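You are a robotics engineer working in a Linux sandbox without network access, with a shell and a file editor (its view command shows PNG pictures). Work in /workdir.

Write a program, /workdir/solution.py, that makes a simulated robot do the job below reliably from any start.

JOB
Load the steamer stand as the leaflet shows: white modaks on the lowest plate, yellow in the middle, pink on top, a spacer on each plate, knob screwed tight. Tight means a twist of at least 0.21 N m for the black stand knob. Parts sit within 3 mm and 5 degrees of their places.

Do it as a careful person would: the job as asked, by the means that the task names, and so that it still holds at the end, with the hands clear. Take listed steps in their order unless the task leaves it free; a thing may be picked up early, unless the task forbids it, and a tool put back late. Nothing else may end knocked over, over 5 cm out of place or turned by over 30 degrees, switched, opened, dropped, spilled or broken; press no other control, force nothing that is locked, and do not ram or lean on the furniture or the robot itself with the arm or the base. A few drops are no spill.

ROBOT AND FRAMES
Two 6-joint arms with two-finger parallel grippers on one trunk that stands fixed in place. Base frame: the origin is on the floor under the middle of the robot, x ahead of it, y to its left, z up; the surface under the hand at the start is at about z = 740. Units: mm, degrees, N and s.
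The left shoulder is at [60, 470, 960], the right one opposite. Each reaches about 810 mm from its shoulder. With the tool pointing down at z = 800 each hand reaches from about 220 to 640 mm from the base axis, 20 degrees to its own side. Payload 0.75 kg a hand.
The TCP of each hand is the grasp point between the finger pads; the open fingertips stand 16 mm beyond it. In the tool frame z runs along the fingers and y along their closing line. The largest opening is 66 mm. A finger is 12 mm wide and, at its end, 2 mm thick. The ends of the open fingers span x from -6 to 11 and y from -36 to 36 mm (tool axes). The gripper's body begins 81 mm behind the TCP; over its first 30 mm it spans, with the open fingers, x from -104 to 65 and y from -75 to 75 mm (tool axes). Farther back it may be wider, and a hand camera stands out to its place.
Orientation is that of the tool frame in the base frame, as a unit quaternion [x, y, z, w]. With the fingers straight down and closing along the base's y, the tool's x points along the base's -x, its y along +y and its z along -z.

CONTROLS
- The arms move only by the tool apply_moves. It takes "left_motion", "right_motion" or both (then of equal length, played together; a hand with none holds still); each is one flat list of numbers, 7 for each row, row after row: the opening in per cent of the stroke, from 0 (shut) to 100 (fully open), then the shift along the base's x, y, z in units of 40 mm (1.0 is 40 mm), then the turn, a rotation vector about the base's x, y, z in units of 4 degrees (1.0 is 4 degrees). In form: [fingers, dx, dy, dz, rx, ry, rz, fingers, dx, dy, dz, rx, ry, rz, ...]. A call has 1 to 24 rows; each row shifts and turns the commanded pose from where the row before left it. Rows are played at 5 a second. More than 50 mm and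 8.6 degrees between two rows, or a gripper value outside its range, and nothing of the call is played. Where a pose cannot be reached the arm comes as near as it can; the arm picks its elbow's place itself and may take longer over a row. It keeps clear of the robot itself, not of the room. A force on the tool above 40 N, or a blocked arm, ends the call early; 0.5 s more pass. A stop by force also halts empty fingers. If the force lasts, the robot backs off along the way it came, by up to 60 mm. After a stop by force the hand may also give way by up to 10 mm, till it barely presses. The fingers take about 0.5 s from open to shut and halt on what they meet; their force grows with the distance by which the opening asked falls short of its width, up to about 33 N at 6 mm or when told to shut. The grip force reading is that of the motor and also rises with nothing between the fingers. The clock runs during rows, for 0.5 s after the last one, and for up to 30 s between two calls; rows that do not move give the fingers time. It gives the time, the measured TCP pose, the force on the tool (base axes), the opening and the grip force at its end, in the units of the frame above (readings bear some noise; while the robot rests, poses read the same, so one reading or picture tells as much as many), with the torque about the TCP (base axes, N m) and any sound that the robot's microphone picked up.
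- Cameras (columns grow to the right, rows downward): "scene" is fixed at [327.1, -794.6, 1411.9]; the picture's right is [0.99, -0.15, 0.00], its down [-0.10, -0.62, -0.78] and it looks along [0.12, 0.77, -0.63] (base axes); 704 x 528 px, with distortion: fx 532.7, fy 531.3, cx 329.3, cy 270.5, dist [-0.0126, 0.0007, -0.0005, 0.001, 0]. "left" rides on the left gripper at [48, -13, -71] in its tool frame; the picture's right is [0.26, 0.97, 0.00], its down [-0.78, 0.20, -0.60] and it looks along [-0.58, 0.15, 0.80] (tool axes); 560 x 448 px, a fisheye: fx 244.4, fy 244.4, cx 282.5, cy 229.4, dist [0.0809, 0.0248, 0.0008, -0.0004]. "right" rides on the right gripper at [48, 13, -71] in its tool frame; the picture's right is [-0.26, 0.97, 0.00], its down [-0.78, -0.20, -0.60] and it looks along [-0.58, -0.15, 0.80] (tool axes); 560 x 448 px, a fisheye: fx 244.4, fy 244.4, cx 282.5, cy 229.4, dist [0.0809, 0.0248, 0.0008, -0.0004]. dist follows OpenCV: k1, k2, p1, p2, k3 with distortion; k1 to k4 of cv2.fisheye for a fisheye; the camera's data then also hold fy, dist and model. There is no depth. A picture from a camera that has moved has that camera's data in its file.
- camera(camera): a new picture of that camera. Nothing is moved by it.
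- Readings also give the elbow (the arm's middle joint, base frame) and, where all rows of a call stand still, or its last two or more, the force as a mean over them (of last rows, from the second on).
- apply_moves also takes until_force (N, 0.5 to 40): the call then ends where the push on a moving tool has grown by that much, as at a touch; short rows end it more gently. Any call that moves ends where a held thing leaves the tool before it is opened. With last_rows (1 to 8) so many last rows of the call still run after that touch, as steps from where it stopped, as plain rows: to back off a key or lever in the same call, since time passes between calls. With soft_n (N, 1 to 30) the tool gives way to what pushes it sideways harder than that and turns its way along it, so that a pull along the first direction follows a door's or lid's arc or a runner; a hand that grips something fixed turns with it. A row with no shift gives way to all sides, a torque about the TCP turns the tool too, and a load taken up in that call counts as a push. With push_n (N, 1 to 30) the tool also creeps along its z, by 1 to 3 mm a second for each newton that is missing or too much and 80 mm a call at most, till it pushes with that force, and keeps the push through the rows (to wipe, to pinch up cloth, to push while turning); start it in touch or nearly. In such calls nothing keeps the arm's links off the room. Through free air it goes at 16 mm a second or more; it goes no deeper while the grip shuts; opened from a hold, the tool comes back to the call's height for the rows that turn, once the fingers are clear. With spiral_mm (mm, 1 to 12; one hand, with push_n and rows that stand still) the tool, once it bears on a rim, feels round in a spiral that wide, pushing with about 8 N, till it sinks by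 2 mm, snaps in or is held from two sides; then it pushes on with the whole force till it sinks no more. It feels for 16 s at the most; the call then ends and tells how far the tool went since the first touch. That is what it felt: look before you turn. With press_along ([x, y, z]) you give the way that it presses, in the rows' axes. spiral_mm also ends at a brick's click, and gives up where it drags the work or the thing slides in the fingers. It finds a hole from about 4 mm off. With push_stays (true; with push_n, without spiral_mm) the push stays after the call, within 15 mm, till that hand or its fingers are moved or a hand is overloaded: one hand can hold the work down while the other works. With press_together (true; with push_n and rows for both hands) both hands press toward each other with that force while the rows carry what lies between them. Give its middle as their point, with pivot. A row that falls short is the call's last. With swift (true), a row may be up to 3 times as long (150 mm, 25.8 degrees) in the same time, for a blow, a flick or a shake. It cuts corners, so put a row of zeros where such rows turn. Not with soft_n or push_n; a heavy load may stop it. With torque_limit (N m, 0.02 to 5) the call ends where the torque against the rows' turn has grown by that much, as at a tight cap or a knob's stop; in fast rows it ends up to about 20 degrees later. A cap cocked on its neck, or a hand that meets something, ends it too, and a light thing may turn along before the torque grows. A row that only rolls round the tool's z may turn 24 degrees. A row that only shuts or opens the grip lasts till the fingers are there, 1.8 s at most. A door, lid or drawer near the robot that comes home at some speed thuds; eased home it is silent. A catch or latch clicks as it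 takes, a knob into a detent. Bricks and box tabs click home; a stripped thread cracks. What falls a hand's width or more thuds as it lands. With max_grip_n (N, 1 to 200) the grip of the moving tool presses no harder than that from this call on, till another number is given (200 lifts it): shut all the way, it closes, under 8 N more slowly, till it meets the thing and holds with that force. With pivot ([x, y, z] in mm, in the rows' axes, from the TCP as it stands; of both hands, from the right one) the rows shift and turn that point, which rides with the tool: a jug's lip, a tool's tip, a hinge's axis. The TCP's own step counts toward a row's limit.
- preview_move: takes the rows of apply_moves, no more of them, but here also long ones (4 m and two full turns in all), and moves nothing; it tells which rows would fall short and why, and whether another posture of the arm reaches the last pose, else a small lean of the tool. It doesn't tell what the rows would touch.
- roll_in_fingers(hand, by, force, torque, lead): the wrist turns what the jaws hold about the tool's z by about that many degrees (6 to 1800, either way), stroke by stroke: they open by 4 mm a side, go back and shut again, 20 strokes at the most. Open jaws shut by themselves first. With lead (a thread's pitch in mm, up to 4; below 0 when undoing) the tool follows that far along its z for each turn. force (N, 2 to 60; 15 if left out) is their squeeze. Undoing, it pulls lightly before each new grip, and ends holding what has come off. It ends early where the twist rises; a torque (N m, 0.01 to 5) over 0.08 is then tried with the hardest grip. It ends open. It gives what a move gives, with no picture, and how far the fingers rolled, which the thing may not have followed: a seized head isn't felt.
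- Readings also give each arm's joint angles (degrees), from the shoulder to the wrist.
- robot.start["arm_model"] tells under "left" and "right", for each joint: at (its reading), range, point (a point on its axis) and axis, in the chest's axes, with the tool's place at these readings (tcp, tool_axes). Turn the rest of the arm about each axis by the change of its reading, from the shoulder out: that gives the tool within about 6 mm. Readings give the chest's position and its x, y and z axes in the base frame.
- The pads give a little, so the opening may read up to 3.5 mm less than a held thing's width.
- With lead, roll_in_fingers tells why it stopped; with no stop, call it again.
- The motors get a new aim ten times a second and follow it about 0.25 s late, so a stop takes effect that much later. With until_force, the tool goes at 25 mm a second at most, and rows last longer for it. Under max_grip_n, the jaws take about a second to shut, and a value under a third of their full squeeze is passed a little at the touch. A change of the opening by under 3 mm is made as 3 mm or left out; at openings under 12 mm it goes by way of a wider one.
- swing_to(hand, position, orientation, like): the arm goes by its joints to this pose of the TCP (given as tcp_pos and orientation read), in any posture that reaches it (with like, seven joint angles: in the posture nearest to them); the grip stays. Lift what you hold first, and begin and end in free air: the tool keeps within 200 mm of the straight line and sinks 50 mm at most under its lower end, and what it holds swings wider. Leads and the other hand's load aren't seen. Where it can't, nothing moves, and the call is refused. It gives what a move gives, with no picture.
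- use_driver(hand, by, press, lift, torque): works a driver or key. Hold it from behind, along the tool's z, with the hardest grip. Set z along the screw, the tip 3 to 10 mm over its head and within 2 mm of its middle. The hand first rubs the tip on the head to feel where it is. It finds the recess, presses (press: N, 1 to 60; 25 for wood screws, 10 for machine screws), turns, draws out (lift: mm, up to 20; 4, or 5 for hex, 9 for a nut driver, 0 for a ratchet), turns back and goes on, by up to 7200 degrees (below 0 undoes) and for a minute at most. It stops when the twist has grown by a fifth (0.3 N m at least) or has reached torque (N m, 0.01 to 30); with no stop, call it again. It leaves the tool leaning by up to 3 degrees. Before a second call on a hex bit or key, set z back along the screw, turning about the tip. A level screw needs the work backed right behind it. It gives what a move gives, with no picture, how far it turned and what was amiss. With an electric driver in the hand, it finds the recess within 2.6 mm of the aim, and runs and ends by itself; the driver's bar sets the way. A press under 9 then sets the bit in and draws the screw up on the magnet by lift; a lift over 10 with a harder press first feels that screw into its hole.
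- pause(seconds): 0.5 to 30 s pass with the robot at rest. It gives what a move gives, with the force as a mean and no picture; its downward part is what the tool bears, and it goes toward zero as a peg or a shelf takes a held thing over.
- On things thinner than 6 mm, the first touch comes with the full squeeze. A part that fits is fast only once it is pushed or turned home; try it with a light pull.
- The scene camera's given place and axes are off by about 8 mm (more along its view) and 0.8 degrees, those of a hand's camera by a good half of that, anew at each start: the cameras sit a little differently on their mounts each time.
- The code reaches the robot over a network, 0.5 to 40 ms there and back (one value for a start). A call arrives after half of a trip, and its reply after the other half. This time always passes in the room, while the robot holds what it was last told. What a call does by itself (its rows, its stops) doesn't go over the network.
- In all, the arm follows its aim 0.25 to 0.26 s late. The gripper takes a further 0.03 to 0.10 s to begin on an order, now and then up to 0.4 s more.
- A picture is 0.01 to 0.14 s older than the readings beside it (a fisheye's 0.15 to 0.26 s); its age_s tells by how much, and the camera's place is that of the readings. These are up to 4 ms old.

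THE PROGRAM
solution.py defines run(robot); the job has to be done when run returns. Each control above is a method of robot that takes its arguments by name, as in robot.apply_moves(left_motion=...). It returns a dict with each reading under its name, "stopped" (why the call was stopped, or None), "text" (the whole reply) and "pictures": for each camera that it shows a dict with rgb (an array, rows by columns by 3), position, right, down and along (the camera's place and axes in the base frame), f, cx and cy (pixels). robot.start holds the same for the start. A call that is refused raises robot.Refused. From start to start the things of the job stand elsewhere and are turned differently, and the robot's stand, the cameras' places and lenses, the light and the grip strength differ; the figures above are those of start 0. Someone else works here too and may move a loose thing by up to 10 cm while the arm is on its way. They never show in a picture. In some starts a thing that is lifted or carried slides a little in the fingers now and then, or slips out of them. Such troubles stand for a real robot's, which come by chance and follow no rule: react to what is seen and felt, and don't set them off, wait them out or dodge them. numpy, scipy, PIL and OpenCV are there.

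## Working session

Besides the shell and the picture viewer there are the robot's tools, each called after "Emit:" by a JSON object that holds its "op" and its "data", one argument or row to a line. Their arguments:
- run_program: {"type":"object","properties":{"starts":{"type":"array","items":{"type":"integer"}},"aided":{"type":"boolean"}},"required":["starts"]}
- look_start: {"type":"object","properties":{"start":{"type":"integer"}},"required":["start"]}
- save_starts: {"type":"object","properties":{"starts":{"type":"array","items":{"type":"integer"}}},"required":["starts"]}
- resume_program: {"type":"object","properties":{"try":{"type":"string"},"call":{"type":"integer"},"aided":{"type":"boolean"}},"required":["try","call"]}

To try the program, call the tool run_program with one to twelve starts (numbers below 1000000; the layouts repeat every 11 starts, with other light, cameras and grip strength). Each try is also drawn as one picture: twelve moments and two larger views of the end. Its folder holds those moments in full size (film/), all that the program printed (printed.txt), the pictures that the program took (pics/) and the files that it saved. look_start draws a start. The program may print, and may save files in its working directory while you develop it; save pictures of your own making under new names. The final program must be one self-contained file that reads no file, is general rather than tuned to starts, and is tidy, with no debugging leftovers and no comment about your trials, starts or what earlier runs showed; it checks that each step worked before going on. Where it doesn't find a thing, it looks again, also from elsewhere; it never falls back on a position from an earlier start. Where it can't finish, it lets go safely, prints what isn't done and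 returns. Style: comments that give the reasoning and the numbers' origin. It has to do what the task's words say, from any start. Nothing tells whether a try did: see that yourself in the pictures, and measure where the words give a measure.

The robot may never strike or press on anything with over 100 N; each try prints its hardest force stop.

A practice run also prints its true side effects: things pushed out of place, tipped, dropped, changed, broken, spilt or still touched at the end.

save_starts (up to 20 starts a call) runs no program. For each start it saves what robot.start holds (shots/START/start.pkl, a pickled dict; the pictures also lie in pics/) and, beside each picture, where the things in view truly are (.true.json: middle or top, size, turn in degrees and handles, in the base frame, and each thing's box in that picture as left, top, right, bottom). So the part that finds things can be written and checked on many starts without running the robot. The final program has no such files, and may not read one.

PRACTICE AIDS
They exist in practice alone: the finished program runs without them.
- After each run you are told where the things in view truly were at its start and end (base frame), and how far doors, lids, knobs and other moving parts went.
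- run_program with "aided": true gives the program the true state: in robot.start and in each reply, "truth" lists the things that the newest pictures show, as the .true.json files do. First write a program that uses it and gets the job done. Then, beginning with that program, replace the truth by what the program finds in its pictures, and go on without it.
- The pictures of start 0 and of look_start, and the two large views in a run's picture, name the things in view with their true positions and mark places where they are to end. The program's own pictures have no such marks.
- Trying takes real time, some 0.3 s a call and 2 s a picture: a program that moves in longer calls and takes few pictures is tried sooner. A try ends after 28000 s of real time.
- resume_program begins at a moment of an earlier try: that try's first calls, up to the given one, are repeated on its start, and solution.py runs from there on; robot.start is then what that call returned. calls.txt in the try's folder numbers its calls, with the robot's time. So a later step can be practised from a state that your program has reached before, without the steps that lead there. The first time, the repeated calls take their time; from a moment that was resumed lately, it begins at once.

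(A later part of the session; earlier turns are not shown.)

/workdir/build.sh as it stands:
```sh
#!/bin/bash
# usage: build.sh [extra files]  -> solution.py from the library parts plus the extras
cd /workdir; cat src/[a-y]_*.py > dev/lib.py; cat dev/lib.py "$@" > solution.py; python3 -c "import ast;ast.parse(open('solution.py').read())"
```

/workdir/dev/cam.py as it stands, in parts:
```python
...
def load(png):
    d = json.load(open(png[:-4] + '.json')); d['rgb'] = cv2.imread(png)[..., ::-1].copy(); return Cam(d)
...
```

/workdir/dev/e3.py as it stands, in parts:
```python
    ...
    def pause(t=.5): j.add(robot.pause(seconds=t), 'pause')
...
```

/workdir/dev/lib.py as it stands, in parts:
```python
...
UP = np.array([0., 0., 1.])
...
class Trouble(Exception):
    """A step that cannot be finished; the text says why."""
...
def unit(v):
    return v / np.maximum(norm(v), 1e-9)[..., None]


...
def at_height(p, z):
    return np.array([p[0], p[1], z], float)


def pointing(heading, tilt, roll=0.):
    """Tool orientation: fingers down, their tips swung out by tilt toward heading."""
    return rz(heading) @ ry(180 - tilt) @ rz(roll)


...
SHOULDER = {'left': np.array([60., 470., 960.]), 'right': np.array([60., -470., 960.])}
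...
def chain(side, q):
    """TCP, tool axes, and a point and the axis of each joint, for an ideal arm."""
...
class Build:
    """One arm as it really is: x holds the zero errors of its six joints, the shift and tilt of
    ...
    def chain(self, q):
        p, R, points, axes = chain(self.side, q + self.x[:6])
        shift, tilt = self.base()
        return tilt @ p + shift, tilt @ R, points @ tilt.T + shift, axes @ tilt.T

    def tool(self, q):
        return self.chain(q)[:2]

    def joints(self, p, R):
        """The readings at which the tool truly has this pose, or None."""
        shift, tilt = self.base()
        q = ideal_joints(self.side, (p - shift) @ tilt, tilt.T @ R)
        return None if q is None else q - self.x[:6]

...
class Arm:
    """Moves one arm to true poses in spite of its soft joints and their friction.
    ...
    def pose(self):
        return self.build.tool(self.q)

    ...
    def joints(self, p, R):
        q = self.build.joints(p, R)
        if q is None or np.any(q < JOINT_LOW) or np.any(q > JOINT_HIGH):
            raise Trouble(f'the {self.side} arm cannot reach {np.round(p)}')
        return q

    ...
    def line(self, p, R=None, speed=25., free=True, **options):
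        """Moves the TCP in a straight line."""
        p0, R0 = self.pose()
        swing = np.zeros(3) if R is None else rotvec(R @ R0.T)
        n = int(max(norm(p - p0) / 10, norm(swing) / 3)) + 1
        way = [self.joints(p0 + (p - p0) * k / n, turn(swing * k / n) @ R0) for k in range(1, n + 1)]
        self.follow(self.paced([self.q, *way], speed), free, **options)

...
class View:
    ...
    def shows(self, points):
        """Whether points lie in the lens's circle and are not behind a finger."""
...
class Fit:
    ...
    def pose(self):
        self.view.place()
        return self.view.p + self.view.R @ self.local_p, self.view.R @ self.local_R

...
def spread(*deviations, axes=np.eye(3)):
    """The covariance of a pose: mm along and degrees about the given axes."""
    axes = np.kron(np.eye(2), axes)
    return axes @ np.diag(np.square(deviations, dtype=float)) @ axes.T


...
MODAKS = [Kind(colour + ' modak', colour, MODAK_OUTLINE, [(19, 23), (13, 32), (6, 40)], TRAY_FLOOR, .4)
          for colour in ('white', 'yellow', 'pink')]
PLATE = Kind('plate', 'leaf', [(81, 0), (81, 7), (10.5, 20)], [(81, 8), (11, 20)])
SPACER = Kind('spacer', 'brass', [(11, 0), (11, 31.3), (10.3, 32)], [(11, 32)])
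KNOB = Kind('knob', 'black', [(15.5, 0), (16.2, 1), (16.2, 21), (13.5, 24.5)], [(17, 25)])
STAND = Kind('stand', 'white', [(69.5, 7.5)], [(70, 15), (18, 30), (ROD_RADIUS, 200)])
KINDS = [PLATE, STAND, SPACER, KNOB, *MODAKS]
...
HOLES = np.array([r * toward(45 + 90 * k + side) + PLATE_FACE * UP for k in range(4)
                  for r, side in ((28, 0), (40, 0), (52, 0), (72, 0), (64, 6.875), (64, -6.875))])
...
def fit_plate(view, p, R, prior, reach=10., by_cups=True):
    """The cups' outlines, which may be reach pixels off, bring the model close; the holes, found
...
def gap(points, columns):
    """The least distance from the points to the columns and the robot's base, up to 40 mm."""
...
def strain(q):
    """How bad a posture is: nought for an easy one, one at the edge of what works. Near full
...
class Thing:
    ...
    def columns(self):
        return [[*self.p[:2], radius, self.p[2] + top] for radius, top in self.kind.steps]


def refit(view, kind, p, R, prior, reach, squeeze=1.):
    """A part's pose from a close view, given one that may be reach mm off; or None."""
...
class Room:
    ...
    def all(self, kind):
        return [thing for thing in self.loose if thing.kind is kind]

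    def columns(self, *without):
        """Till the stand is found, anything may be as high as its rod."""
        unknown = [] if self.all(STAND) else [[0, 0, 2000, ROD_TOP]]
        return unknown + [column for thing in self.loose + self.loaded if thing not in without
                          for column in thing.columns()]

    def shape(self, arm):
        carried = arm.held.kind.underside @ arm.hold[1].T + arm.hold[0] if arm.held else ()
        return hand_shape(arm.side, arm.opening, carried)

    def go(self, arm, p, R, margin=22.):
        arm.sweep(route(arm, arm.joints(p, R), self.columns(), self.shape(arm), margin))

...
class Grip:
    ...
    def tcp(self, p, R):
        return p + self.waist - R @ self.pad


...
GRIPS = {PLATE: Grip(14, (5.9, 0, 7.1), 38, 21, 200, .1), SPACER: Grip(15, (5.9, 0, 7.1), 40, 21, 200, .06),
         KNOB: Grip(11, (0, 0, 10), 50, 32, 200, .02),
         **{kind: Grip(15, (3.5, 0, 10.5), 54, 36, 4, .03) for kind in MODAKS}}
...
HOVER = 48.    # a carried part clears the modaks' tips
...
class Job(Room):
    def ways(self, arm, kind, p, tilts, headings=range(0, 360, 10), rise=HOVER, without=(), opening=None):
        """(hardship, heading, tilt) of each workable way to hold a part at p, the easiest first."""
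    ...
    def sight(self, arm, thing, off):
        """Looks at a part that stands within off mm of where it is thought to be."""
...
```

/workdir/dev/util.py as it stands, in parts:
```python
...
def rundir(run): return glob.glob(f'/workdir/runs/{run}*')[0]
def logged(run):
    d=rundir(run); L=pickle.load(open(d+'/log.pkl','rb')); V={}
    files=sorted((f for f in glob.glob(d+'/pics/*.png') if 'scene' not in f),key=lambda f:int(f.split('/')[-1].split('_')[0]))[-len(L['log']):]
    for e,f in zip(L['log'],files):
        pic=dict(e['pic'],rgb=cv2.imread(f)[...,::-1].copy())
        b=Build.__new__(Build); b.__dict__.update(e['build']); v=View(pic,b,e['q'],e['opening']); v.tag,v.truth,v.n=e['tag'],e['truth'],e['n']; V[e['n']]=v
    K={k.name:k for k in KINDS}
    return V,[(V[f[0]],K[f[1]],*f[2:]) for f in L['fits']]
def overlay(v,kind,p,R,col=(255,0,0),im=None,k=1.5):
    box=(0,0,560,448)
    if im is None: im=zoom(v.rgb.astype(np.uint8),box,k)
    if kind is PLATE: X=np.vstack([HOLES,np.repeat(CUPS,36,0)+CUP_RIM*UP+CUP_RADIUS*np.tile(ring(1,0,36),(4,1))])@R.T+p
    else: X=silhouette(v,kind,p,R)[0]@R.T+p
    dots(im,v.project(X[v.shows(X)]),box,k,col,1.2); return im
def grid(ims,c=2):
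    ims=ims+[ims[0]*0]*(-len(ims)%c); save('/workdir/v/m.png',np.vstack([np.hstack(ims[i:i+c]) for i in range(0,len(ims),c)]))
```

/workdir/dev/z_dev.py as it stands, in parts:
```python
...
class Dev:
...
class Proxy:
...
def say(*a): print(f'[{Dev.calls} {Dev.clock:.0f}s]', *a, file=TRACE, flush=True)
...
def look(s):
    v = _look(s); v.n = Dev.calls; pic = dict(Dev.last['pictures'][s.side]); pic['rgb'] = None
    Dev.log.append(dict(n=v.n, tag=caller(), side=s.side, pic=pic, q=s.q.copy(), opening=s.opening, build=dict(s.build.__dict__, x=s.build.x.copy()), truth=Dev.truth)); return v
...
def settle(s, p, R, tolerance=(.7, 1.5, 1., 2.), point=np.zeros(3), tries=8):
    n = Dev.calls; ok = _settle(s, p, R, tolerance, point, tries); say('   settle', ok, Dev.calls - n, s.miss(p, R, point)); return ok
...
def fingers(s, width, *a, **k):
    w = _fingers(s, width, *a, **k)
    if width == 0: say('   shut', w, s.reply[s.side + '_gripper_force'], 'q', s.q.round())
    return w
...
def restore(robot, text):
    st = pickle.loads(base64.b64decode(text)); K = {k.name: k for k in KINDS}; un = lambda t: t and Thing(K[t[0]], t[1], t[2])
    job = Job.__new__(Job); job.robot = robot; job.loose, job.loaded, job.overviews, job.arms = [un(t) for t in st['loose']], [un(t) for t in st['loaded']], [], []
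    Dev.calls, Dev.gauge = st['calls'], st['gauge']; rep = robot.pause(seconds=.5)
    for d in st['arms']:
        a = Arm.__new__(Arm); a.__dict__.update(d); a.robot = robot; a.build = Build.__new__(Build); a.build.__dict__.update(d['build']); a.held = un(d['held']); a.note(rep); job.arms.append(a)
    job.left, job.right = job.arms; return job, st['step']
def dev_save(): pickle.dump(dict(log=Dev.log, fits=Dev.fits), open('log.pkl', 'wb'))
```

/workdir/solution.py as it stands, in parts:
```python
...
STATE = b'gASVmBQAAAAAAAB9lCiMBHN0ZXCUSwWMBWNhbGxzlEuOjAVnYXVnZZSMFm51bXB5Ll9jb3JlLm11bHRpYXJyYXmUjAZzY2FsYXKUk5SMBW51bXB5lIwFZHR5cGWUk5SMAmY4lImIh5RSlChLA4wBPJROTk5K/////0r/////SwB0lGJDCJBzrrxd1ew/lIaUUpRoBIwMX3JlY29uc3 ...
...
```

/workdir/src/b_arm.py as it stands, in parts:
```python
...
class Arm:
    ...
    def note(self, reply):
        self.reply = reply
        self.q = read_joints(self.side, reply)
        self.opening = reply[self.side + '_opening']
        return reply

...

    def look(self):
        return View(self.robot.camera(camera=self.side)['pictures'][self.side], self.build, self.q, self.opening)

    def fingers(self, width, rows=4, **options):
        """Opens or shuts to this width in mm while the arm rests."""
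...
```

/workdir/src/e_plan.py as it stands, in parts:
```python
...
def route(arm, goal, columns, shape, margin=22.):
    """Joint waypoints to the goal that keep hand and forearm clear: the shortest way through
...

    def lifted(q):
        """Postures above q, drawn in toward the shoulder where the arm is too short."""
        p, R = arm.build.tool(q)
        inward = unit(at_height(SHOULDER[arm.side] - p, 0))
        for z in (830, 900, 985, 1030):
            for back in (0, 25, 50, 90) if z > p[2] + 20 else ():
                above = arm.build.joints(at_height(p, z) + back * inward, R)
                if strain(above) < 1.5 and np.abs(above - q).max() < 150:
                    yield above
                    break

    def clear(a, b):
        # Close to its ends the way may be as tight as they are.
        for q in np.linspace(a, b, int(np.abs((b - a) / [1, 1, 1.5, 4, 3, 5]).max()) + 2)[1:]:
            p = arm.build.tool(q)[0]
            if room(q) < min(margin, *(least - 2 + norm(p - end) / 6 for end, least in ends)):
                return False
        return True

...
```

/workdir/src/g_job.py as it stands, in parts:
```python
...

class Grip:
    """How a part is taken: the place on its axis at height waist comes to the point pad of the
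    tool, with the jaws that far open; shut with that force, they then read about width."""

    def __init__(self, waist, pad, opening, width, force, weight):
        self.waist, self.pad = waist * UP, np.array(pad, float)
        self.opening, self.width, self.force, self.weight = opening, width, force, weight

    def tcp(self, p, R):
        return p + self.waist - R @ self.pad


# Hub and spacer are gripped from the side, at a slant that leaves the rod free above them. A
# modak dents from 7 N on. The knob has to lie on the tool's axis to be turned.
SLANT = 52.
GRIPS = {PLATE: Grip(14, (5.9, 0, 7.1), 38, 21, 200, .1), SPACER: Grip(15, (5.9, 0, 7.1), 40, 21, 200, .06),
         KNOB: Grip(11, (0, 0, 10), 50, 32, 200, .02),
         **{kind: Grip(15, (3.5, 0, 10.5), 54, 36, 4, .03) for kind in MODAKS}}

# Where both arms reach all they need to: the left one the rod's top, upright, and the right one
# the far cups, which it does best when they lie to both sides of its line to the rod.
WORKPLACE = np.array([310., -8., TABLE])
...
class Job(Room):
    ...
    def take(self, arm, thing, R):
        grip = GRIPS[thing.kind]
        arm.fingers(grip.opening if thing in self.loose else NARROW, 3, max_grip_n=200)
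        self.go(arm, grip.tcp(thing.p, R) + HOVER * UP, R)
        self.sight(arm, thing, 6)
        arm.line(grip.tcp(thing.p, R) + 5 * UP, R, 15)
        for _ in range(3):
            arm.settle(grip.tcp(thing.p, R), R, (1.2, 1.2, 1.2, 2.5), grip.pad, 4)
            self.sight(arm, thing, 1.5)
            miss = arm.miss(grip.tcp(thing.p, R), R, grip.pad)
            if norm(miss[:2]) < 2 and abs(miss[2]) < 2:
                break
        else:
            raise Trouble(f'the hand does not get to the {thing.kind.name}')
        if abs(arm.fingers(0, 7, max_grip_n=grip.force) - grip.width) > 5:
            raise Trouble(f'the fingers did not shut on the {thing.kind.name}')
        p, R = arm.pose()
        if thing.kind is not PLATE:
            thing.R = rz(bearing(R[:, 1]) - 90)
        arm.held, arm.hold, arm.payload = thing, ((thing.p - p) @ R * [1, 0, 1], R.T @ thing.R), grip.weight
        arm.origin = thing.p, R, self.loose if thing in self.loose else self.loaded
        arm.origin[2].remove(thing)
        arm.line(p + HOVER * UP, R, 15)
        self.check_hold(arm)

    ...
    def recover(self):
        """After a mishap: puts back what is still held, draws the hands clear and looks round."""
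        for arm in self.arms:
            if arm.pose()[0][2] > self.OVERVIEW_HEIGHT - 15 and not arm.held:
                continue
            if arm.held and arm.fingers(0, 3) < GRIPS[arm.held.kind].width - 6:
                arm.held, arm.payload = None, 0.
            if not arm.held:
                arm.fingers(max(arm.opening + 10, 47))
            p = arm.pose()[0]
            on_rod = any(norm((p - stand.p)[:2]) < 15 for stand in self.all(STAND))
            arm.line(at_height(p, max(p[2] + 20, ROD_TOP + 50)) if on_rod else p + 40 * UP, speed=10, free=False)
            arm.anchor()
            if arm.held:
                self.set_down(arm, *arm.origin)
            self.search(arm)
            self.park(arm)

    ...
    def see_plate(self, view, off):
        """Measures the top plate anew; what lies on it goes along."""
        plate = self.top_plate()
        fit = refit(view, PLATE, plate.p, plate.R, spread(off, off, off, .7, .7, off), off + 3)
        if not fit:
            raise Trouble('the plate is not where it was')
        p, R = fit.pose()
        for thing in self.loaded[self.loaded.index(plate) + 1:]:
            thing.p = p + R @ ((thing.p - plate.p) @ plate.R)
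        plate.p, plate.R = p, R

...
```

```bash
cd /workdir; cut -c1-230 runs/015_start0/trace.txt
```

```text
[143 334s] fill white modak
[143 334s] carry_modak white modak [ 554.  -230.4  744. ] h102 t40 h138 t40 
[143 334s] take right white modak [ 554.  -230.4  744. ] h102 t40
[146 341s]    sight<take white modak [ 554.9 -230.5  744.8] lean 0.1 d [ 0.9 -0.1  0.8 -0.  -0.1  0.1] seen 1.00 share 0.58 fill 1.00 | est-true [ 1.7 -2.1  0.8] tilt 0
[148 345s]    settle True 1 [ 0.1  0.2  0.  -0.1 -0.3  0. ]
[149 345s]    sight<take white modak [ 554.8 -230.2  745. ] lean 0.1 d [-0.1  0.3  0.2  0.  -0.  -0.7] seen 1.00 share 0.42 fill 0.93 | est-true [ 1.6 -1.8  1. ] tilt 0
[150 348s]    shut 31.0 10.7 q [  11.   56.   65.   44.   70. -111.]
[152 351s]    check_hold<take white modak [ 556.5 -230.6  791.4] lean 0.9 d [-0.1 -0.4 -1.4  0.6  0.7 -0.6] seen 0.94 share 0.63 fill 0.93 hold [14.8  0.2 23.2] | est-true [ 1.3 -2.3 -0.6] tilt 0
[154 355s]    check_hold<carry_modak white modak [359.4  12.7 821.8] lean 1.0 d [-0.5  0.1  0.6  0.1 -0.9  0.4] seen 0.91 share 0.62 fill 0.94 hold [14.1  0.4 23. ] | est-true [ 2.  -0.8 -0.2] tilt 1
[154 355s]    see_plate<carry_modak plate [310.6  -1.7 769.8] lean 0.5 d [ 0.2  1.9 -0.4  0.4 -0.4 -0.6] holes 14 | est-true [ 2.   1.5 -0.2] tilt 0
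[156 358s]    check_hold<carry_modak white modak [357.8  14.  780.2] lean 0.6 d [ 0.4 -0.2 -0.1 -0.2  0.6 -0.2] seen 0.92 share 0.64 fill 0.94 hold [14.5  0.3 22.9] | est-true [ 2.5 -1.6  0.2] tilt 0
[156 358s]    see_plate<carry_modak plate [309.8  -2.8 769.9] lean 0.2 d [-0.8 -1.1  0.1 -0.1  0.2  0.2] holes 8 | est-true [ 1.2  0.4 -0.1] tilt 0
[158 360s]    settle True 2 [-0.3 -0.   0.8 -0.5 -0.4 -0.7]
[162 366s]    see_plate<carry_modak plate [309.5  -2.4 770. ] lean 0.3 d [-0.3  0.4  0.1  0.1  0.2  0. ] holes 10 | est-true [0.9 0.8 0. ] tilt 0
[162 366s]    carry_modak<fill white modak [355.3  13.6 774.1] lean 0.3 d [-1.1 -1.5  0.   0.  -0.  -0. ] seen 1.00 share 0.45 fill 1.00 | est-true [ 1.9 -0.9  0.1] tilt 0
[162 366s]  -> carry_modak [1.5 1.  0. ] TRUE [ 1.9 -0.6  0. ] tilt 0
[162 366s] carry_modak white modak [ 575.4 -296.1  744. ] h18 t0 h84 t0 
[162 366s] take right white modak [ 575.4 -296.1  744. ] h18 t0
[166 375s]    sight<take white modak [ 576.7 -297.5  744.1] lean 0.0 d [ 1.3 -1.4  0.1 -0.  -0.   0.2] seen 1.00 share 0.37 fill 1.00 | est-true [ 0.4 -0.5  0.1] tilt 0
[168 380s]    settle True 1 [ 0.1 -0.   0.7  0.5 -0.4 -0. ]
[169 380s]    sight<take white modak [ 576.5 -297.5  744. ] lean 0.0 d [-0.3  0.  -0.1  0.   0.   0.9] seen 1.00 share 0.37 fill 1.00 | est-true [ 0.2 -0.5  0. ] tilt 0
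[170 382s]    shut 33.8 7.1 q [18. 54. 59. -1. 71.  1.]
[172 384s]    check_hold<take white modak [ 576.  -298.1  790.5] lean 0.9 d [-0.8 -0.1 -0.8 -0.2 -1.  -0.3] seen 0.91 share 0.41 fill 0.94 hold [ 4.7  0.2 25.8] | est-true [-0.3 -0.1 -0.5] tilt 0
[175 392s]    check_hold<carry_modak white modak [288.3  43.9 825.6] lean 0.7 d [ 0.2  0.   0.2  0.1  0.5 -0.1] seen 0.95 share 0.41 fill 0.98 hold [ 4.6 -0.  25.6] | est-true [ 0.4 -0.6 -0.4] tilt 1
[175 392s]    see_plate<carry_modak plate [311.   -0.8 772.2] lean 0.4 d [1.5 1.5 2.2 0.2 0.  0.2] holes 16 | est-true [2.4 2.3 2.2] tilt 0
[177 395s]    check_hold<carry_modak white modak [294.8  46.8 785.9] lean 0.6 d [ 0.   0.4 -0.   0.2 -0.  -0.1] seen 0.95 share 0.49 fill 0.98 hold [ 4.2  0.  25.6] | est-true [ 0.9  0.2 -0.1] tilt 0
[177 395s]    see_plate<carry_modak plate [308.8  -2.7 770.2] lean 0.3 d [-2.2 -1.9 -2.  -0.3  0.3 -0. ] holes 11 | est-true [0.2 0.4 0.2] tilt 0
[179 398s]    settle True 2 [ 0.2 -0.  -0.3  0.3 -0.8 -0.1]
[183 404s]    see_plate<carry_modak plate [309.4  -2.8 768. ] lean 0.1 d [ 0.6 -0.1 -2.2 -0.  -0.3 -0. ] holes 15 | est-true [ 0.8  0.4 -2. ] tilt 0
[183 404s]    carry_modak<fill white modak [291.6  43.1 772.1] lean 0.1 d [-0.1 -0.9 -0.   0.   0.   0. ] seen 1.00 share 0.55 fill 1.00 | est-true [ 0.8 -0.5 -1.9] tilt 0
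[183 404s]  -> carry_modak [ 0.5  0.8 -0. ] TRUE [-0.1  0.   0. ] tilt 0
[183 404s] carry_modak white modak [ 347.8 -295.5  744. ] h30 t10 h-96 t10 
[183 404s] take right white modak [ 347.8 -295.5  744. ] h30 t10
[184 406s] TROUBLE the right arm finds no free way
[185 406s] recover
[188 411s] search right
Traceback (most recent call last):
  File "solution.py", line 1650, in run
    try: step(); break
         ~~~~^^
  File "solution.py", line 1645, in <lambda>
    for kind in MODAKS: steps += [lambda: job.thread(PLATE), lambda: job.thread(SPACER), lambda: job.park(job.left)] + [lambda kind=kind: job.fill(kind)] + [lambda: job.park(job.right)]
                                                                                                                                          ~~~~~~~~^^^^^^
  File "solution.py", line 1612, in wrapped
    r = f(s, *a, **k)
  File "solution.py", line 1517, in fill
    self.carry_modak(*move)
    ~~~~~~~~~~~~~~~~^^^^^^^
  File "solution.py", line 1612, in wrapped
    r = f(s, *a, **k)
  File "solution.py", line 1479, in carry_modak
    self.take(arm, thing, up)
    ~~~~~~~~~^^^^^^^^^^^^^^^^
  File "solution.py", line 1612, in wrapped
    r = f(s, *a, **k)
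  File "solution.py", line 1234, in take
    self.go(arm, grip.tcp(thing.p, R) + HOVER * UP, R)
    ~~~~~~~^^^^^^^^^^^^^^^^^^^^^^^^^^^^^^^^^^^^^^^^^^^
  File "solution.py", line 1042, in go
    arm.sweep(route(arm, arm.joints(p, R), self.columns(), self.shape(arm), margin))
              ~~~~~^^^^^^^^^^^^^^^^^^^^^^^^^^^^^^^^^^^^^^^^^^^^^^^^^^^^^^^^^^^^^^^^
  File "solution.py", line 992, in route
    raise Trouble(f'the {arm.side} arm finds no free way')
<run_path>.Trouble: the right arm finds no free way

During handling of the above exception, another exception occurred:

Traceback (most recent call last):
  File "solution.py", line 1654, in run
    job.recover()
    ~~~~~~~~~~~^^
  File "solution.py", line 1612, in wrapped
    r = f(s, *a, **k)
  File "solution.py", line 1309, in recover
    self.search(arm)
    ~~~~~~~~~~~^^^^^
  File "solution.py", line 1612, in wrapped
    r = f(s, *a, **k)
  File "solution.py", line 1082, in search
    for view in self.overview(arm, shift):
                ~~~~~~~~~~~~~^^^^^^^^^^^^
  File "solution.py", line 1054, in overview
    self.go_over(arm, *np.add(place, shift))
    ~~~~~~~~~~~~^^^^^^^^^^^^^^^^^^^^^^^^^^^^
  File "solution.py", line 1046, in go_over
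    self.go(arm, np.array([x, mirror * y, self.OVERVIEW_HEIGHT]), pointing(mirror * heading, tilt))
    ~~~~~~~^^^^^^^^^^^^^^^^^^^^^^^^^^^^^^^^^^^^^^^^^^^^^^^^^^^^^^^^^^^^^^^^^^^^^^^^^^^^^^^^^^^^^^^^
  File "solution.py", line 1042, in go
    arm.sweep(route(arm, arm.joints(p, R), self.columns(), self.shape(arm), margin))
              ~~~~~^^^^^^^^^^^^^^^^^^^^^^^^^^^^^^^^^^^^^^^^^^^^^^^^^^^^^^^^^^^^^^^^
  File "solution.py", line 992, in route
    raise Trouble(f'the {arm.side} arm finds no free way')
<run_path>.Trouble: the right arm finds no free way
```

```bash
cd /workdir/dev; cat >> util.py <<'E'
def load_state(path):
    d={}; exec(open(path).read(),d); st=pickle.loads(base64.b64decode(d['STATE'])); K={k.name:k for k in KINDS}; un=lambda t:t and Thing(K[t[0]],t[1],t[2])
    job=Job.__new__(Job); job.loose,job.loaded,job.overviews,job.arms=[un(t) for t in st['loose']],[un(t) for t in st['loaded']],[],[]
    for d in st['arms']:
        a=Arm.__new__(Arm); a.__dict__.update(d); a.build=Build.__new__(Build); a.build.__dict__.update(d['build']); a.held=un(d['held']); job.arms.append(a)
    job.left,job.right=job.arms; return job
E
cat > t31.py <<'E'
from util import *
job=load_state('/workdir/runs/014_start0/state_5.py'); L=pickle.load(open('/workdir/runs/015_start0/log.pkl','rb'))['log']
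a=job.right; a.q=L[-1]['q']; a.opening=54; print(a.q,a.pose()[0])
job.loaded+=[Thing(MODAKS[0],np.array([355.3,13.6,772])),Thing(MODAKS[0],np.array([291.6,43.1,772]))]
p,R=a.pose(); sh=job.shape(a); C=job.columns()
for z in range(840,1060,20):
    q=a.build.joints(at_height(p,z),R); print(z,q,'strain %.2f'%strain(q),'gap %.1f'%gap(sh@R.T+at_height(p,z),C))
for e in L[-5:]: print(e['n'],e['q'])
print(job.all(STAND)[0].p)
E
python3 t31.py
```

```text
[ 65.01  53.47  46.13  -1.1   83.6  -18.17] [293.89  49.66 840.28]
840 [ 65.01  53.48  46.15  -1.1   83.56 -18.17] strain 0.33 gap 18.0
860 [ 65.01  52.52  44.16  -1.1   86.52 -18.18] strain 0.44 gap 18.0
880 [ 65.01  51.87  41.56  -1.1   89.76 -18.19] strain 0.59 gap 23.5
900 [ 65.01  51.62  38.21  -1.1   93.36 -18.2 ] strain 0.82 gap 26.3
920 [ 65.    51.93  33.79  -1.1   97.47 -18.21] strain 1.19 gap 29.7
940 [ 65.    53.21  27.5   -1.1  102.49 -18.22] strain 1.83 gap 33.4
960 [ 65.    59.31  11.53  -1.1  112.35 -18.24] strain 4.08 gap 37.3
980 None strain inf gap 40.0
1000 None strain inf gap 40.0
1020 None strain inf gap 40.0
1040 None strain inf gap 40.0
169 [18.02 54.46 58.6  -1.24 70.68  0.99]
172 [17.95 50.5  56.75 -1.2  76.64  0.83]
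175 [ 65.36  53.36  44.27  -0.89  86.7  -17.69]
177 [ 65.12  56.87  45.12  -1.51  81.99 -17.71]
183 [ 65.01  53.47  46.13  -1.1   83.6  -18.17]
[309.98  -2.05 740.  ]
```

```bash
cd /workdir; python3 - <<'E'
s=open('src/e_plan.py').read()
old=s[s.index('    def lifted(q):'):s.index('    def clear(a, b):')]
new='''    def lifted(q):
        """Postures above q and to its sides, drawn in toward the shoulder where the arm is too short."""
        p, R = arm.build.tool(q)
        inward = unit(at_height(SHOULDER[arm.side] - p, 0))
        for z, aside in itertools.product((830, 900, 985, 1030), (0, -45, 45)):
            for back in (0, 25, 50, 90) if z > p[2] + 20 else ():
                above = arm.build.joints(at_height(p, z) + back * inward + aside * np.cross(UP, inward), R)
                if strain(above) < 1.5 and np.abs(above - q).max() < 150:
                    yield above
                    break

'''
s=s.replace(old,new)
s=s.replace('''    raise Trouble(f'the {arm.side} arm finds no free way')''','''    if margin > 12:
        return route(arm, goal, columns, shape, margin - 7)
    raise Trouble(f'the {arm.side} arm finds no free way')''')
open('src/e_plan.py','w').write(s)
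E
./build.sh; cd dev; cat >> t31.py <<'E'
R=pointing(30,10); goal=a.joints(GRIPS[MODAKS[0]].tcp(np.array([347.8,-295.5,744]),R)+HOVER*UP,R)
t=time.time(); w=route(a,goal,C,sh); print(time.time()-t); [print(q,a.build.tool(q)[0]) for q in w]
E
python3 t31.py | tail -7
```

```text
177 [ 65.12  56.87  45.12  -1.51  81.99 -17.71]
183 [ 65.01  53.47  46.13  -1.1   83.6  -18.17]
[309.98  -2.05 740.  ]
0.10530924797058105
[ 65.01  53.47  46.13  -1.1   83.6  -18.17] [293.89  49.66 840.28]
[ 64.95  37.54  39.18  -1.1  106.47 -18.27] [ 273.37    4.06 1030.  ]
[ 30.51  10.7  129.    -1.12  33.45   1.51] [ 349.21 -294.69  817.95]
```

```bash
cd /workdir; cat > dev/e10.py <<'E'
def run(robot):
    robot = Proxy(robot); job, first = restore(robot, STATE); Dev.job = job; arm = job.right
    for thing, widths in zip(sorted(job.all(MODAKS[0]), key=lambda t: t.p[0]), ([40, 36.5, 33, 54], [33.5, 54], [40, 36.5, 33, 29.5, 26, 54])):
        R = pointing(*job.ways(arm, thing.kind, thing.p, [0, 10], without=[thing])[0][1:]); grip = GRIPS[thing.kind]
        arm.fingers(54, 3, max_grip_n=200); job.go(arm, grip.tcp(thing.p, R) + HOVER * UP, R); job.sight(arm, thing, 6)
        arm.line(grip.tcp(thing.p, R) + 5 * UP, R, 15); arm.settle(grip.tcp(thing.p, R), R, (1.2, 1.2, 1.2, 2.5), grip.pad, 4); job.sight(arm, thing, 1.5)
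        for w in widths:
            arm.fingers(w, 6); print(thing.p, w, arm.opening, arm.reply['right_gripper_force'], arm.look().n)
        arm.line(arm.pose()[0] + HOVER * UP)
    dev_save()
E
./build.sh dev/z_dev.py runs/014_start0/state_5.py dev/e10.py
```

```text
(no output)
```

Emit:
{"op": "resume_program", "data": {
  "try": "014_start0",
  "call": 142,
  "aided": true
}}

```text
start 0: the program ran to its end; ended at 393 s after 48 calls; force stops 0; side effects: mo white3 broken; picture: runs/016_start0/film.png
truly, at the start (base frame, mm): steamer stand foot middle [551.0, -63.0, 840.0], turned -96.0 degrees; steamer plate middle [435.0, 147.0, 750.0], turned -78.0 degrees; brass spacer middle [369.0, 281.0, 756.0], turned -13.0 degrees; white modak middle [387.0, -437.0, 764.0], turned 1.0 degrees; white modak middle [345.0, -300.0, 764.0], turned -73.0 degrees; white modak middle [551.0, -236.0, 764.0], turned -100.0 degrees; white modak middle [573.0, -305.0, 764.0], turned -63.0 degrees; steamer plate middle [692.0, 129.0, 750.0], turned -85.0 degrees; brass spacer middle [506.0, 394.0, 756.0], turned 106.0 degrees; yellow modak middle [594.0, -374.0, 764.0], turned -26.0 degrees; yellow modak middle [504.0, -326.0, 764.0], turned -174.0 degrees; yellow modak middle [456.0, -416.0, 764.0], turned 112.0 degrees; yellow modak middle [483.0, -257.0, 764.0], turned 149.0 degrees; steamer plate middle [681.0, 376.0, 750.0], turned 145.0 degrees; brass spacer middle [302.0, 220.0, 756.0], turned 136.0 degrees; pink modak middle [414.0, -278.0, 764.0], turned 38.0 degrees
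truly, at the end (base frame, mm): steamer stand foot middle [310.0, -7.0, 840.0], turned -77.0 degrees; steamer plate middle [310.0, -7.0, 780.0], turned 155.0 degrees; brass spacer middle [310.0, -6.0, 806.0], turned 14.0 degrees; white modak middle [387.0, -435.0, 764.0], turned 2.0 degrees; white modak middle [343.0, -301.0, 764.0], turned -69.0 degrees; white modak middle [551.0, -236.0, 764.0], turned -100.0 degrees; white modak middle [573.0, -305.0, 764.0], turned -63.0 degrees; steamer plate middle [692.0, 129.0, 750.0], turned -85.0 degrees; brass spacer middle [506.0, 394.0, 756.0], turned 106.0 degrees; yellow modak middle [594.0, -374.0, 764.0], turned -26.0 degrees; yellow modak middle [504.0, -326.0, 764.0], turned -174.0 degrees; yellow modak middle [456.0, -416.0, 764.0], turned 112.0 degrees; yellow modak middle [483.0, -257.0, 764.0], turned 149.0 degrees; steamer plate middle [681.0, 376.0, 750.0], turned 145.0 degrees; brass spacer middle [302.0, 220.0, 756.0], turned 136.0 degrees; pink modak middle [414.0, -278.0, 764.0], turned 38.0 degrees
[ 347.8 -295.4  743.3] 40 39.6 0.0 151
[ 347.8 -295.4  743.3] 36.5 34.9 1.2 153
[ 347.8 -295.4  743.3] 33 32.8 2.9 155
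[ 347.8 -295.4  743.3] 54 53.6 0.0 157
[ 391.8 -432.8  743.9] 33.5 32.8 2.1 168
[ 391.8 -432.8  743.9] 54 54.0 0.1 170
[ 553.8 -229.2  745. ] 40 40.0 0.2 179
[ 553.8 -229.2  745. ] 36.5 34.9 1.0 181
[ 553.8 -229.2  745. ] 33 32.8 2.6 183
[ 553.8 -229.2  745. ] 29.5 30.6 4.6 185
[ 553.8 -229.2  745. ] 26 27.4 8.4 187
[ 553.8 -229.2  745. ] 54 54.4 0.0 189
```

```bash
cd /workdir; python3 - <<'E'
s=open('src/g_job.py').read()
old=s[s.index('class Grip:'):s.index('# Where both arms reach')]
new='''class Grip:
    """How a part is taken: the place on its axis at height waist comes to the point pad of the
    tool, with the jaws that far open. Told to go to shut with that force, they read about width."""

    def __init__(self, waist, pad, opening, width, weight, shut=0, force=200):
        self.waist, self.pad = waist * UP, np.array(pad, float)
        self.opening, self.width, self.weight, self.shut, self.force = opening, width, weight, shut, force

    def tcp(self, p, R):
        return p + self.waist - R @ self.pad


# Hub and spacer are gripped from the side, at a slant that leaves the rod free above them. The
# knob has to lie on the tool's axis to be turned. A modak gives 0.7 N for each mm of squeeze and
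# dents from 7 N on, so the jaws stop at 33 mm, with a limit of 4 N as a second guard.
SLANT = 52.
GRIPS = {PLATE: Grip(14, (5.9, 0, 7.1), 38, 21, .1), SPACER: Grip(15, (5.9, 0, 7.1), 40, 21, .06),
         KNOB: Grip(11, (0, 0, 10), 50, 32, .02),
         **{kind: Grip(15, (3.5, 0, 10.5), 54, 33, .03, 33, 4) for kind in MODAKS}}

'''
s=s.replace(old,new)
s=s.replace("arm.fingers(0, 7, max_grip_n=grip.force)","arm.fingers(grip.shut, 7, max_grip_n=grip.force)")
s=s.replace("if arm.held and arm.fingers(0, 3) <","if arm.held and arm.fingers(0, 8) <")
open('src/g_job.py','w').write(s)
s=open('dev/z_dev.py').read()
s=s.replace("if width == 0: say('   shut'","if width < 34: say('   shut'")
open('dev/z_dev.py','w').write(s)
E
./build.sh dev/z_dev.py runs/014_start0/state_5.py dev/e9.py
```

```text
(no output)
```

Emit:
{"op": "resume_program", "data": {
  "try": "014_start0",
  "call": 142,
  "aided": true
}}

```text
start 0: the program ran to its end; ended at 471 s after 76 calls; force stops 0; side effects: mo white3 is still touched; picture: runs/017_start0/film.png
truly, at the start (base frame, mm): steamer stand foot middle [551.0, -63.0, 840.0], turned -96.0 degrees; steamer plate middle [435.0, 147.0, 750.0], turned -78.0 degrees; brass spacer middle [369.0, 281.0, 756.0], turned -13.0 degrees; white modak middle [387.0, -437.0, 764.0], turned 1.0 degrees; white modak middle [345.0, -300.0, 764.0], turned -73.0 degrees; white modak middle [551.0, -236.0, 764.0], turned -100.0 degrees; white modak middle [573.0, -305.0, 764.0], turned -63.0 degrees; steamer plate middle [692.0, 129.0, 750.0], turned -85.0 degrees; brass spacer middle [506.0, 394.0, 756.0], turned 106.0 degrees; yellow modak middle [594.0, -374.0, 764.0], turned -26.0 degrees; yellow modak middle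 [504.0, -326.0, 764.0], turned -174.0 degrees; yellow modak middle [456.0, -416.0, 764.0], turned 112.0 degrees; yellow modak middle [483.0, -257.0, 764.0], turned 149.0 degrees; steamer plate middle [681.0, 376.0, 750.0], turned 145.0 degrees; brass spacer middle [302.0, 220.0, 756.0], turned 136.0 degrees; pink modak middle [414.0, -278.0, 764.0], turned 38.0 degrees
truly, at the end (base frame, mm): steamer stand foot middle [310.0, -7.0, 840.0], turned -77.0 degrees; steamer plate middle [310.0, -7.0, 780.0], turned 155.0 degrees; brass spacer middle [310.0, -6.0, 806.0], turned 14.0 degrees; white modak middle [387.0, -437.0, 764.0], turned 1.0 degrees; white modak middle [345.0, -300.0, 764.0], turned -73.0 degrees; white modak middle [357.0, 11.0, 799.0], turned -69.0 degrees; white modak middle [573.0, -305.0, 764.0], turned -63.0 degrees; steamer plate middle [692.0, 129.0, 750.0], turned -85.0 degrees; brass spacer middle [506.0, 394.0, 756.0], turned 106.0 degrees; yellow modak middle [594.0, -374.0, 764.0], turned -26.0 degrees; yellow modak middle [504.0, -326.0, 764.0], turned -174.0 degrees; yellow modak middle [456.0, -416.0, 764.0], turned 112.0 degrees; yellow modak middle [483.0, -257.0, 764.0], turned 149.0 degrees; steamer plate middle [681.0, 376.0, 750.0], turned 145.0 degrees; pink modak middle [414.0, -278.0, 764.0], turned 38.0 degrees; pink modak middle [435.0, -347.0, 764.0], turned 75.0 degrees
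5 151 the right arm was stopped: stopped in row 1 (right hand): the held thing left the tool; the commanded pose is now the measured one
5 179 the right arm was stopped: stopped in row 1 (right hand): the held thing left the tool; the commanded pose is now the measured one
5 216 the plate is not where it was
FAILED <run_path>.Trouble: the plate is not where it was
```

```bash
cd /workdir; grep -v -E "settle True|see_plate|check_hold|sight<take" runs/017_start0/trace.txt | cut -c1-200
```

```text
[143 334s] fill white modak
[143 334s] carry_modak white modak [ 554.  -230.4  744. ] h102 t40 h138 t40 
[143 334s] take right white modak [ 554.  -230.4  744. ] h102 t40
[150 348s]    shut 33.1 0.7 q [  11.   56.   65.   43.   70. -111.]
[151 349s]   !! apply_moves stopped in row 1 (right hand): the held thing left the tool; the commanded pose is now the measured one ['stopped in row 1 (right hand): the held thing left the tool; the c
[151 349s] TROUBLE the right arm was stopped: stopped in row 1 (right hand): the held thing left the tool; the commanded pose is now the measured one
[152 349s] recover
[153 351s]    shut 29.9 4.5 q [  11.   56.   64.   44.   70. -111.]
[158 361s]    sink 5.9 [-1.8  0.1 -4.2] F [0.2, -0.5, -0.6]
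[161 365s]    sight<set_down white modak [ 555.1 -231.9  745.2] lean 0.3 d [ 0.2 -0.9 -0.1 -0.1 -0.1  0.1] seen 1.00 share 0.67 fill 1.00 | est-true [ 1.9 -2.6  1.2] tilt 0
[161 365s] search right
[170 387s] fill white modak
[170 387s] carry_modak white modak [ 551.3 -228.   744. ] h108 t40 h138 t40 
[170 387s] take right white modak [ 551.3 -228.   744. ] h108 t40
[178 402s]    shut 33.1 1.1 q [  12.   59.   60.   41.   75. -113.]
[179 403s]   !! apply_moves stopped in row 1 (right hand): the held thing left the tool; the commanded pose is now the measured one ['stopped in row 1 (right hand): the held thing left the tool; the c
[179 403s] TROUBLE the right arm was stopped: stopped in row 1 (right hand): the held thing left the tool; the commanded pose is now the measured one
[180 403s] recover
[181 405s]    shut 33.1 1.4 q [  12.   59.   58.   41.   76. -112.]
[186 415s]    sink 4.8 [-1.7 -0.4 -3.6] F [-8.1, -2.2, 0.1]
[189 419s]    sight<set_down white modak [ 554.  -231.1  744.9] lean 0.5 d [ 0.6 -0.7  0.2 -0.  -0.1  0.2] seen 1.00 share 0.72 fill 1.00 | est-true [ 1.8 -2.7  0.9] tilt 0
[189 419s] search right
[199 442s] fill white modak
[199 442s] carry_modak white modak [ 551.8 -227.3  744. ] h108 t40 h138 t40 
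[199 442s] take right white modak [ 551.8 -227.3  744. ] h108 t40
[210 461s]    shut 33.5 2.3 q [  12.   59.   59.   41.   76. -113.]
[216 471s] TROUBLE the plate is not where it was
Traceback (most recent call last):
  File "solution.py", line 1653, in run
    try: step(); break
         ~~~~^^
  File "solution.py", line 1648, in <lambda>
    for kind in MODAKS: steps += [lambda: job.thread(PLATE), lambda: job.thread(SPACER), lambda: job.park(job.left)] + [lambda kind=kind: job.fill(kind)] + [lambda: job.park(job.right)]
                                                                                                                                          ~~~~~~~~^^^^^^
  File "solution.py", line 1615, in wrapped
    r = f(s, *a, **k)
  File "solution.py", line 1520, in fill
    self.carry_modak(*move)
    ~~~~~~~~~~~~~~~~^^^^^^^
  File "solution.py", line 1615, in wrapped
    r = f(s, *a, **k)
  File "solution.py", line 1486, in carry_modak
    raise Trouble('the plate is not where it was')
<run_path>.Trouble: the plate is not where it was
```

```bash
cd /workdir; grep -E "^\[(20|21)" runs/017_start0/trace.txt | cut -c1-220; cd dev; cat > t32.py <<'E'
from util import *
ims=[]
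for spec in sys.argv[1:]:
    run,ns=spec.split(':'); V,F=logged(run); ns=[int(n) for n in ns.split(',')]
    for v,kind,p,R,prior,reach,tag in F:
        if v.n in ns and kind is PLATE:
            f=refit(v,kind,p,R,prior,reach); im=overlay(v,kind,p,R,(255,0,0))
            if f: im=overlay(v,kind,*f.pose(),(0,255,255),im)
            print(v.n,f and f.holes,[(g and g.holes) for g in [fit_plate(v,p,R,prior,*w) for w in ((5,False),(9,False),(9,True))]], v.shows(HOLES@R.T+p).sum()); ims.append(im)
grid(ims,2)
E
python3 t32.py 017_start0:214,216
```

```text
[203 450s]    sight<take white modak [ 553.7 -230.1  744.4] lean 0.1 d [ 1.8 -2.8  0.4 -0.  -0.1 -0.4] seen 1.00 share 0.66 fill 1.00 | est-true [ 1.5 -1.7  0.4] tilt 0
[208 459s]    settle True 4 [ 0.  -0.4 -0.4  0.4  0.1 -0.3]
[209 459s]    sight<take white modak [ 553.4 -230.6  743.4] lean 0.1 d [-0.3 -0.5 -1.   0.  -0.1  0.2] seen 1.00 share 0.53 fill 0.94 | est-true [ 1.2 -2.2 -0.6] tilt 0
[210 461s]    shut 33.5 2.3 q [  12.   59.   59.   41.   76. -113.]
[212 463s]    check_hold<take white modak [ 552.3 -230.4  791.6] lean 0.6 d [-0.3  0.5  0.6 -0.5  0.5 -0.5] seen 0.94 share 0.67 fill 0.95 hold [14.4  0.1 22.6] | est-true [ 1.1 -1.  -0.4] tilt 0
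[214 468s]    check_hold<carry_modak white modak [358.2  16.8 829.6] lean 1.4 d [-0.3 -0.1  0.3  0.2 -0.5  0.2] seen 0.92 share 0.58 fill 0.94 hold [14.1  0.4 22.5] | est-true [ 1.9  0.2 -0.4] tilt 1
[214 468s]    see_plate<carry_modak plate [309.7  -2.6 768.1] lean 0.4 d [-0.7  1.1 -2.1  0.3 -0.3 -0.5] holes 15 | est-true [ 1.1  0.6 -1.9] tilt 0
[216 471s]    check_hold<carry_modak white modak [357.1  14.7 779.2] lean 0.3 d [ 0.2 -0.2 -0.  -0.1  0.3 -0.2] seen 0.92 share 0.53 fill 0.95 hold [14.3  0.4 22.3] | est-true [ 1.8 -0.9  0.2] tilt 0
[216 471s]    see_plate<carry_modak plate NO FIT [309.7  -2.6 768.1] | est-true [ 1.1  0.6 -1.9] tilt 0
[216 471s] TROUBLE the plate is not where it was
214 15 [np.int64(15), np.int64(15), np.int64(15)] 21
216 None [np.int64(2), np.int64(8), np.int64(8)] 17
```

View /workdir/v/m.png

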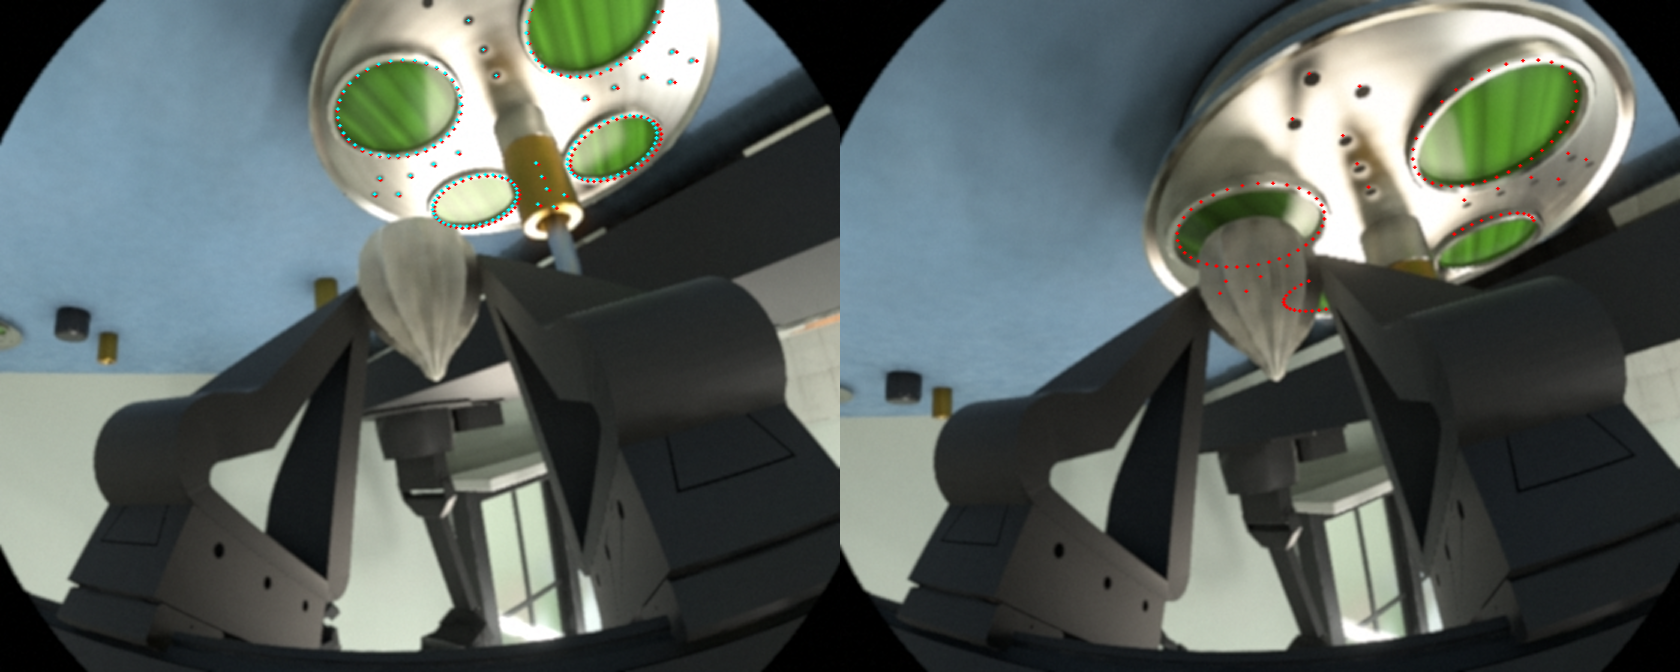

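```bash
cd /workdir/dev; cat > t33.py <<'E'
from util import *
L=pickle.load(open('/workdir/runs/012_start0/log.pkl','rb')); print([k for k in L[3][2].keys()])
for run in sys.argv[1:]:
    for e in pickle.load(open(rundir(run)+'/log.pkl','rb'))['log']:
        p,R=chain(e['side'],e['q'])[:2]; d=e['pic']['position']-(p+R@e['build']['lens_p'])
        print(run,e['n'],e['tag'][:22].ljust(22),d,e['pic'].get('age_s'))
E
python3 t33.py 015_start0 017_start0 | head -60; grep -n -E "^ *(17[3-7]|18[1-3]) " ../runs/015_start0/calls.txt | cut -c1-160
```

```text
['stopped', 'text', 'taken', 'truth', 'pictures']
015_start0 146 sight<take             [ 0.23  0.41 -0.04] 0.23
015_start0 149 sight<take             [0.06 0.4  0.21] 0.225
015_start0 152 check_hold<take        [0.25 0.23 0.25] 0.252
015_start0 154 check_hold<carry_modak [-0.23  0.23  0.16] 0.251
015_start0 156 check_hold<carry_modak [0.07 0.46 0.15] 0.257
015_start0 162 carry_modak<fill       [0.26 0.2  0.05] 0.235
015_start0 166 sight<take             [-0.2  -0.29  0.08] 0.242
015_start0 169 sight<take             [-0.04 -0.09 -0.07] 0.228
015_start0 172 check_hold<take        [ 0.04 -0.04 -0.15] 0.237
015_start0 175 check_hold<carry_modak [ 0.24 -0.07  0.11] 0.243
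015_start0 177 check_hold<carry_modak [ 0.36 -0.13 -0.02] 0.234
015_start0 183 carry_modak<fill       [ 0.26 -0.14 -0.13] 0.249
017_start0 146 sight<take             [ 0.24  0.58 -0.1 ] 0.226
017_start0 149 sight<take             [-0.08  0.09  0.35] 0.232
017_start0 161 sight<set_down         [0.11 0.43 0.29] 0.25
017_start0 163 overview<search        [ 0.12  0.02 -0.04] 0.253
017_start0 165 overview<search        [0.19 0.05 0.03] 0.241
017_start0 167 overview<search        [0.23 0.19 0.17] 0.229
017_start0 169 overview<search        [ 0.09 -0.11 -0.1 ] 0.226
017_start0 174 sight<take             [ 0.28 -0.08  0.27] 0.241
017_start0 177 sight<take             [-0.02  0.25  0.03] 0.233
017_start0 189 sight<set_down         [-0.27  0.67  0.34] 0.231
017_start0 192 overview<search        [-0.15 -0.22 -0.1 ] 0.252
017_start0 194 overview<search        [ 0.18 -0.17  0.24] 0.229
017_start0 196 overview<search        [ 0.22 -0.11 -0.06] 0.237
017_start0 198 overview<search        [ 0.1  -0.05  0.02] 0.248
017_start0 203 sight<take             [ 0.24  0.06 -0.07] 0.242
017_start0 209 sight<take             [0.13 0.31 0.09] 0.257
017_start0 212 check_hold<take        [0.17 0.09 0.17] 0.229
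017_start0 214 check_hold<carry_modak [0.09 0.09 0.01] 0.234
017_start0 216 check_hold<carry_modak [-0.16  0.44  0.04] 0.252
173:173 389.9 s apply_moves
174:174 391.6 s apply_moves
175:175 391.6 s camera
176:176 394.6 s apply_moves
177:177 394.6 s camera
181:181 401.6 s apply_moves
182:182 404.3 s apply_moves
183:183 404.3 s camera
```

```bash
cd /workdir; python3 - <<'E'
s=open('src/b_arm.py').read()
s=s.replace('''    def look(self):
''','''    def look(self):
        """A picture is a quarter of a second old, so the arm first comes to rest."""
        self.note(self.robot.pause(seconds=.5))
''')
open('src/b_arm.py','w').write(s)
s=open('src/g_job.py').read()
s=s.replace("Grip(15, (3.5, 0, 10.5), 54, 33, .03, 33, 4)","Grip(15, (3.5, 0, 10.5), 54, 33, .03, 31, 4.5)")
s=s.replace("so the jaws stop at 33 mm, with a limit of 4 N as a second guard.","so the jaws stop at 31 mm, with a limit of 4.5 N as a second guard.")
s=s.replace("if arm.held and arm.fingers(0, 8) < GRIPS[arm.held.kind].width - 6:","if arm.held and arm.fingers(GRIPS[arm.held.kind].shut, 8) < GRIPS[arm.held.kind].width - 6:")
s=s.replace('''        fit = refit(view, PLATE, plate.p, plate.R, spread(off, off, off, .7, .7, off), off + 3)
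        if not fit:
            raise Trouble('the plate is not where it was')
        p, R = fit.pose()''','''        for off in off, 5:
            fit = refit(view, PLATE, plate.p, plate.R, spread(off, off, off, .7, .7, off), off + 3)
            if fit:
                break
        else:
            raise Trouble('the plate is not where it was')
        p, R = fit.pose()''')
open('src/g_job.py','w').write(s)
E
./build.sh dev/z_dev.py runs/014_start0/state_5.py dev/e9.py
```

```text
(no output)
```

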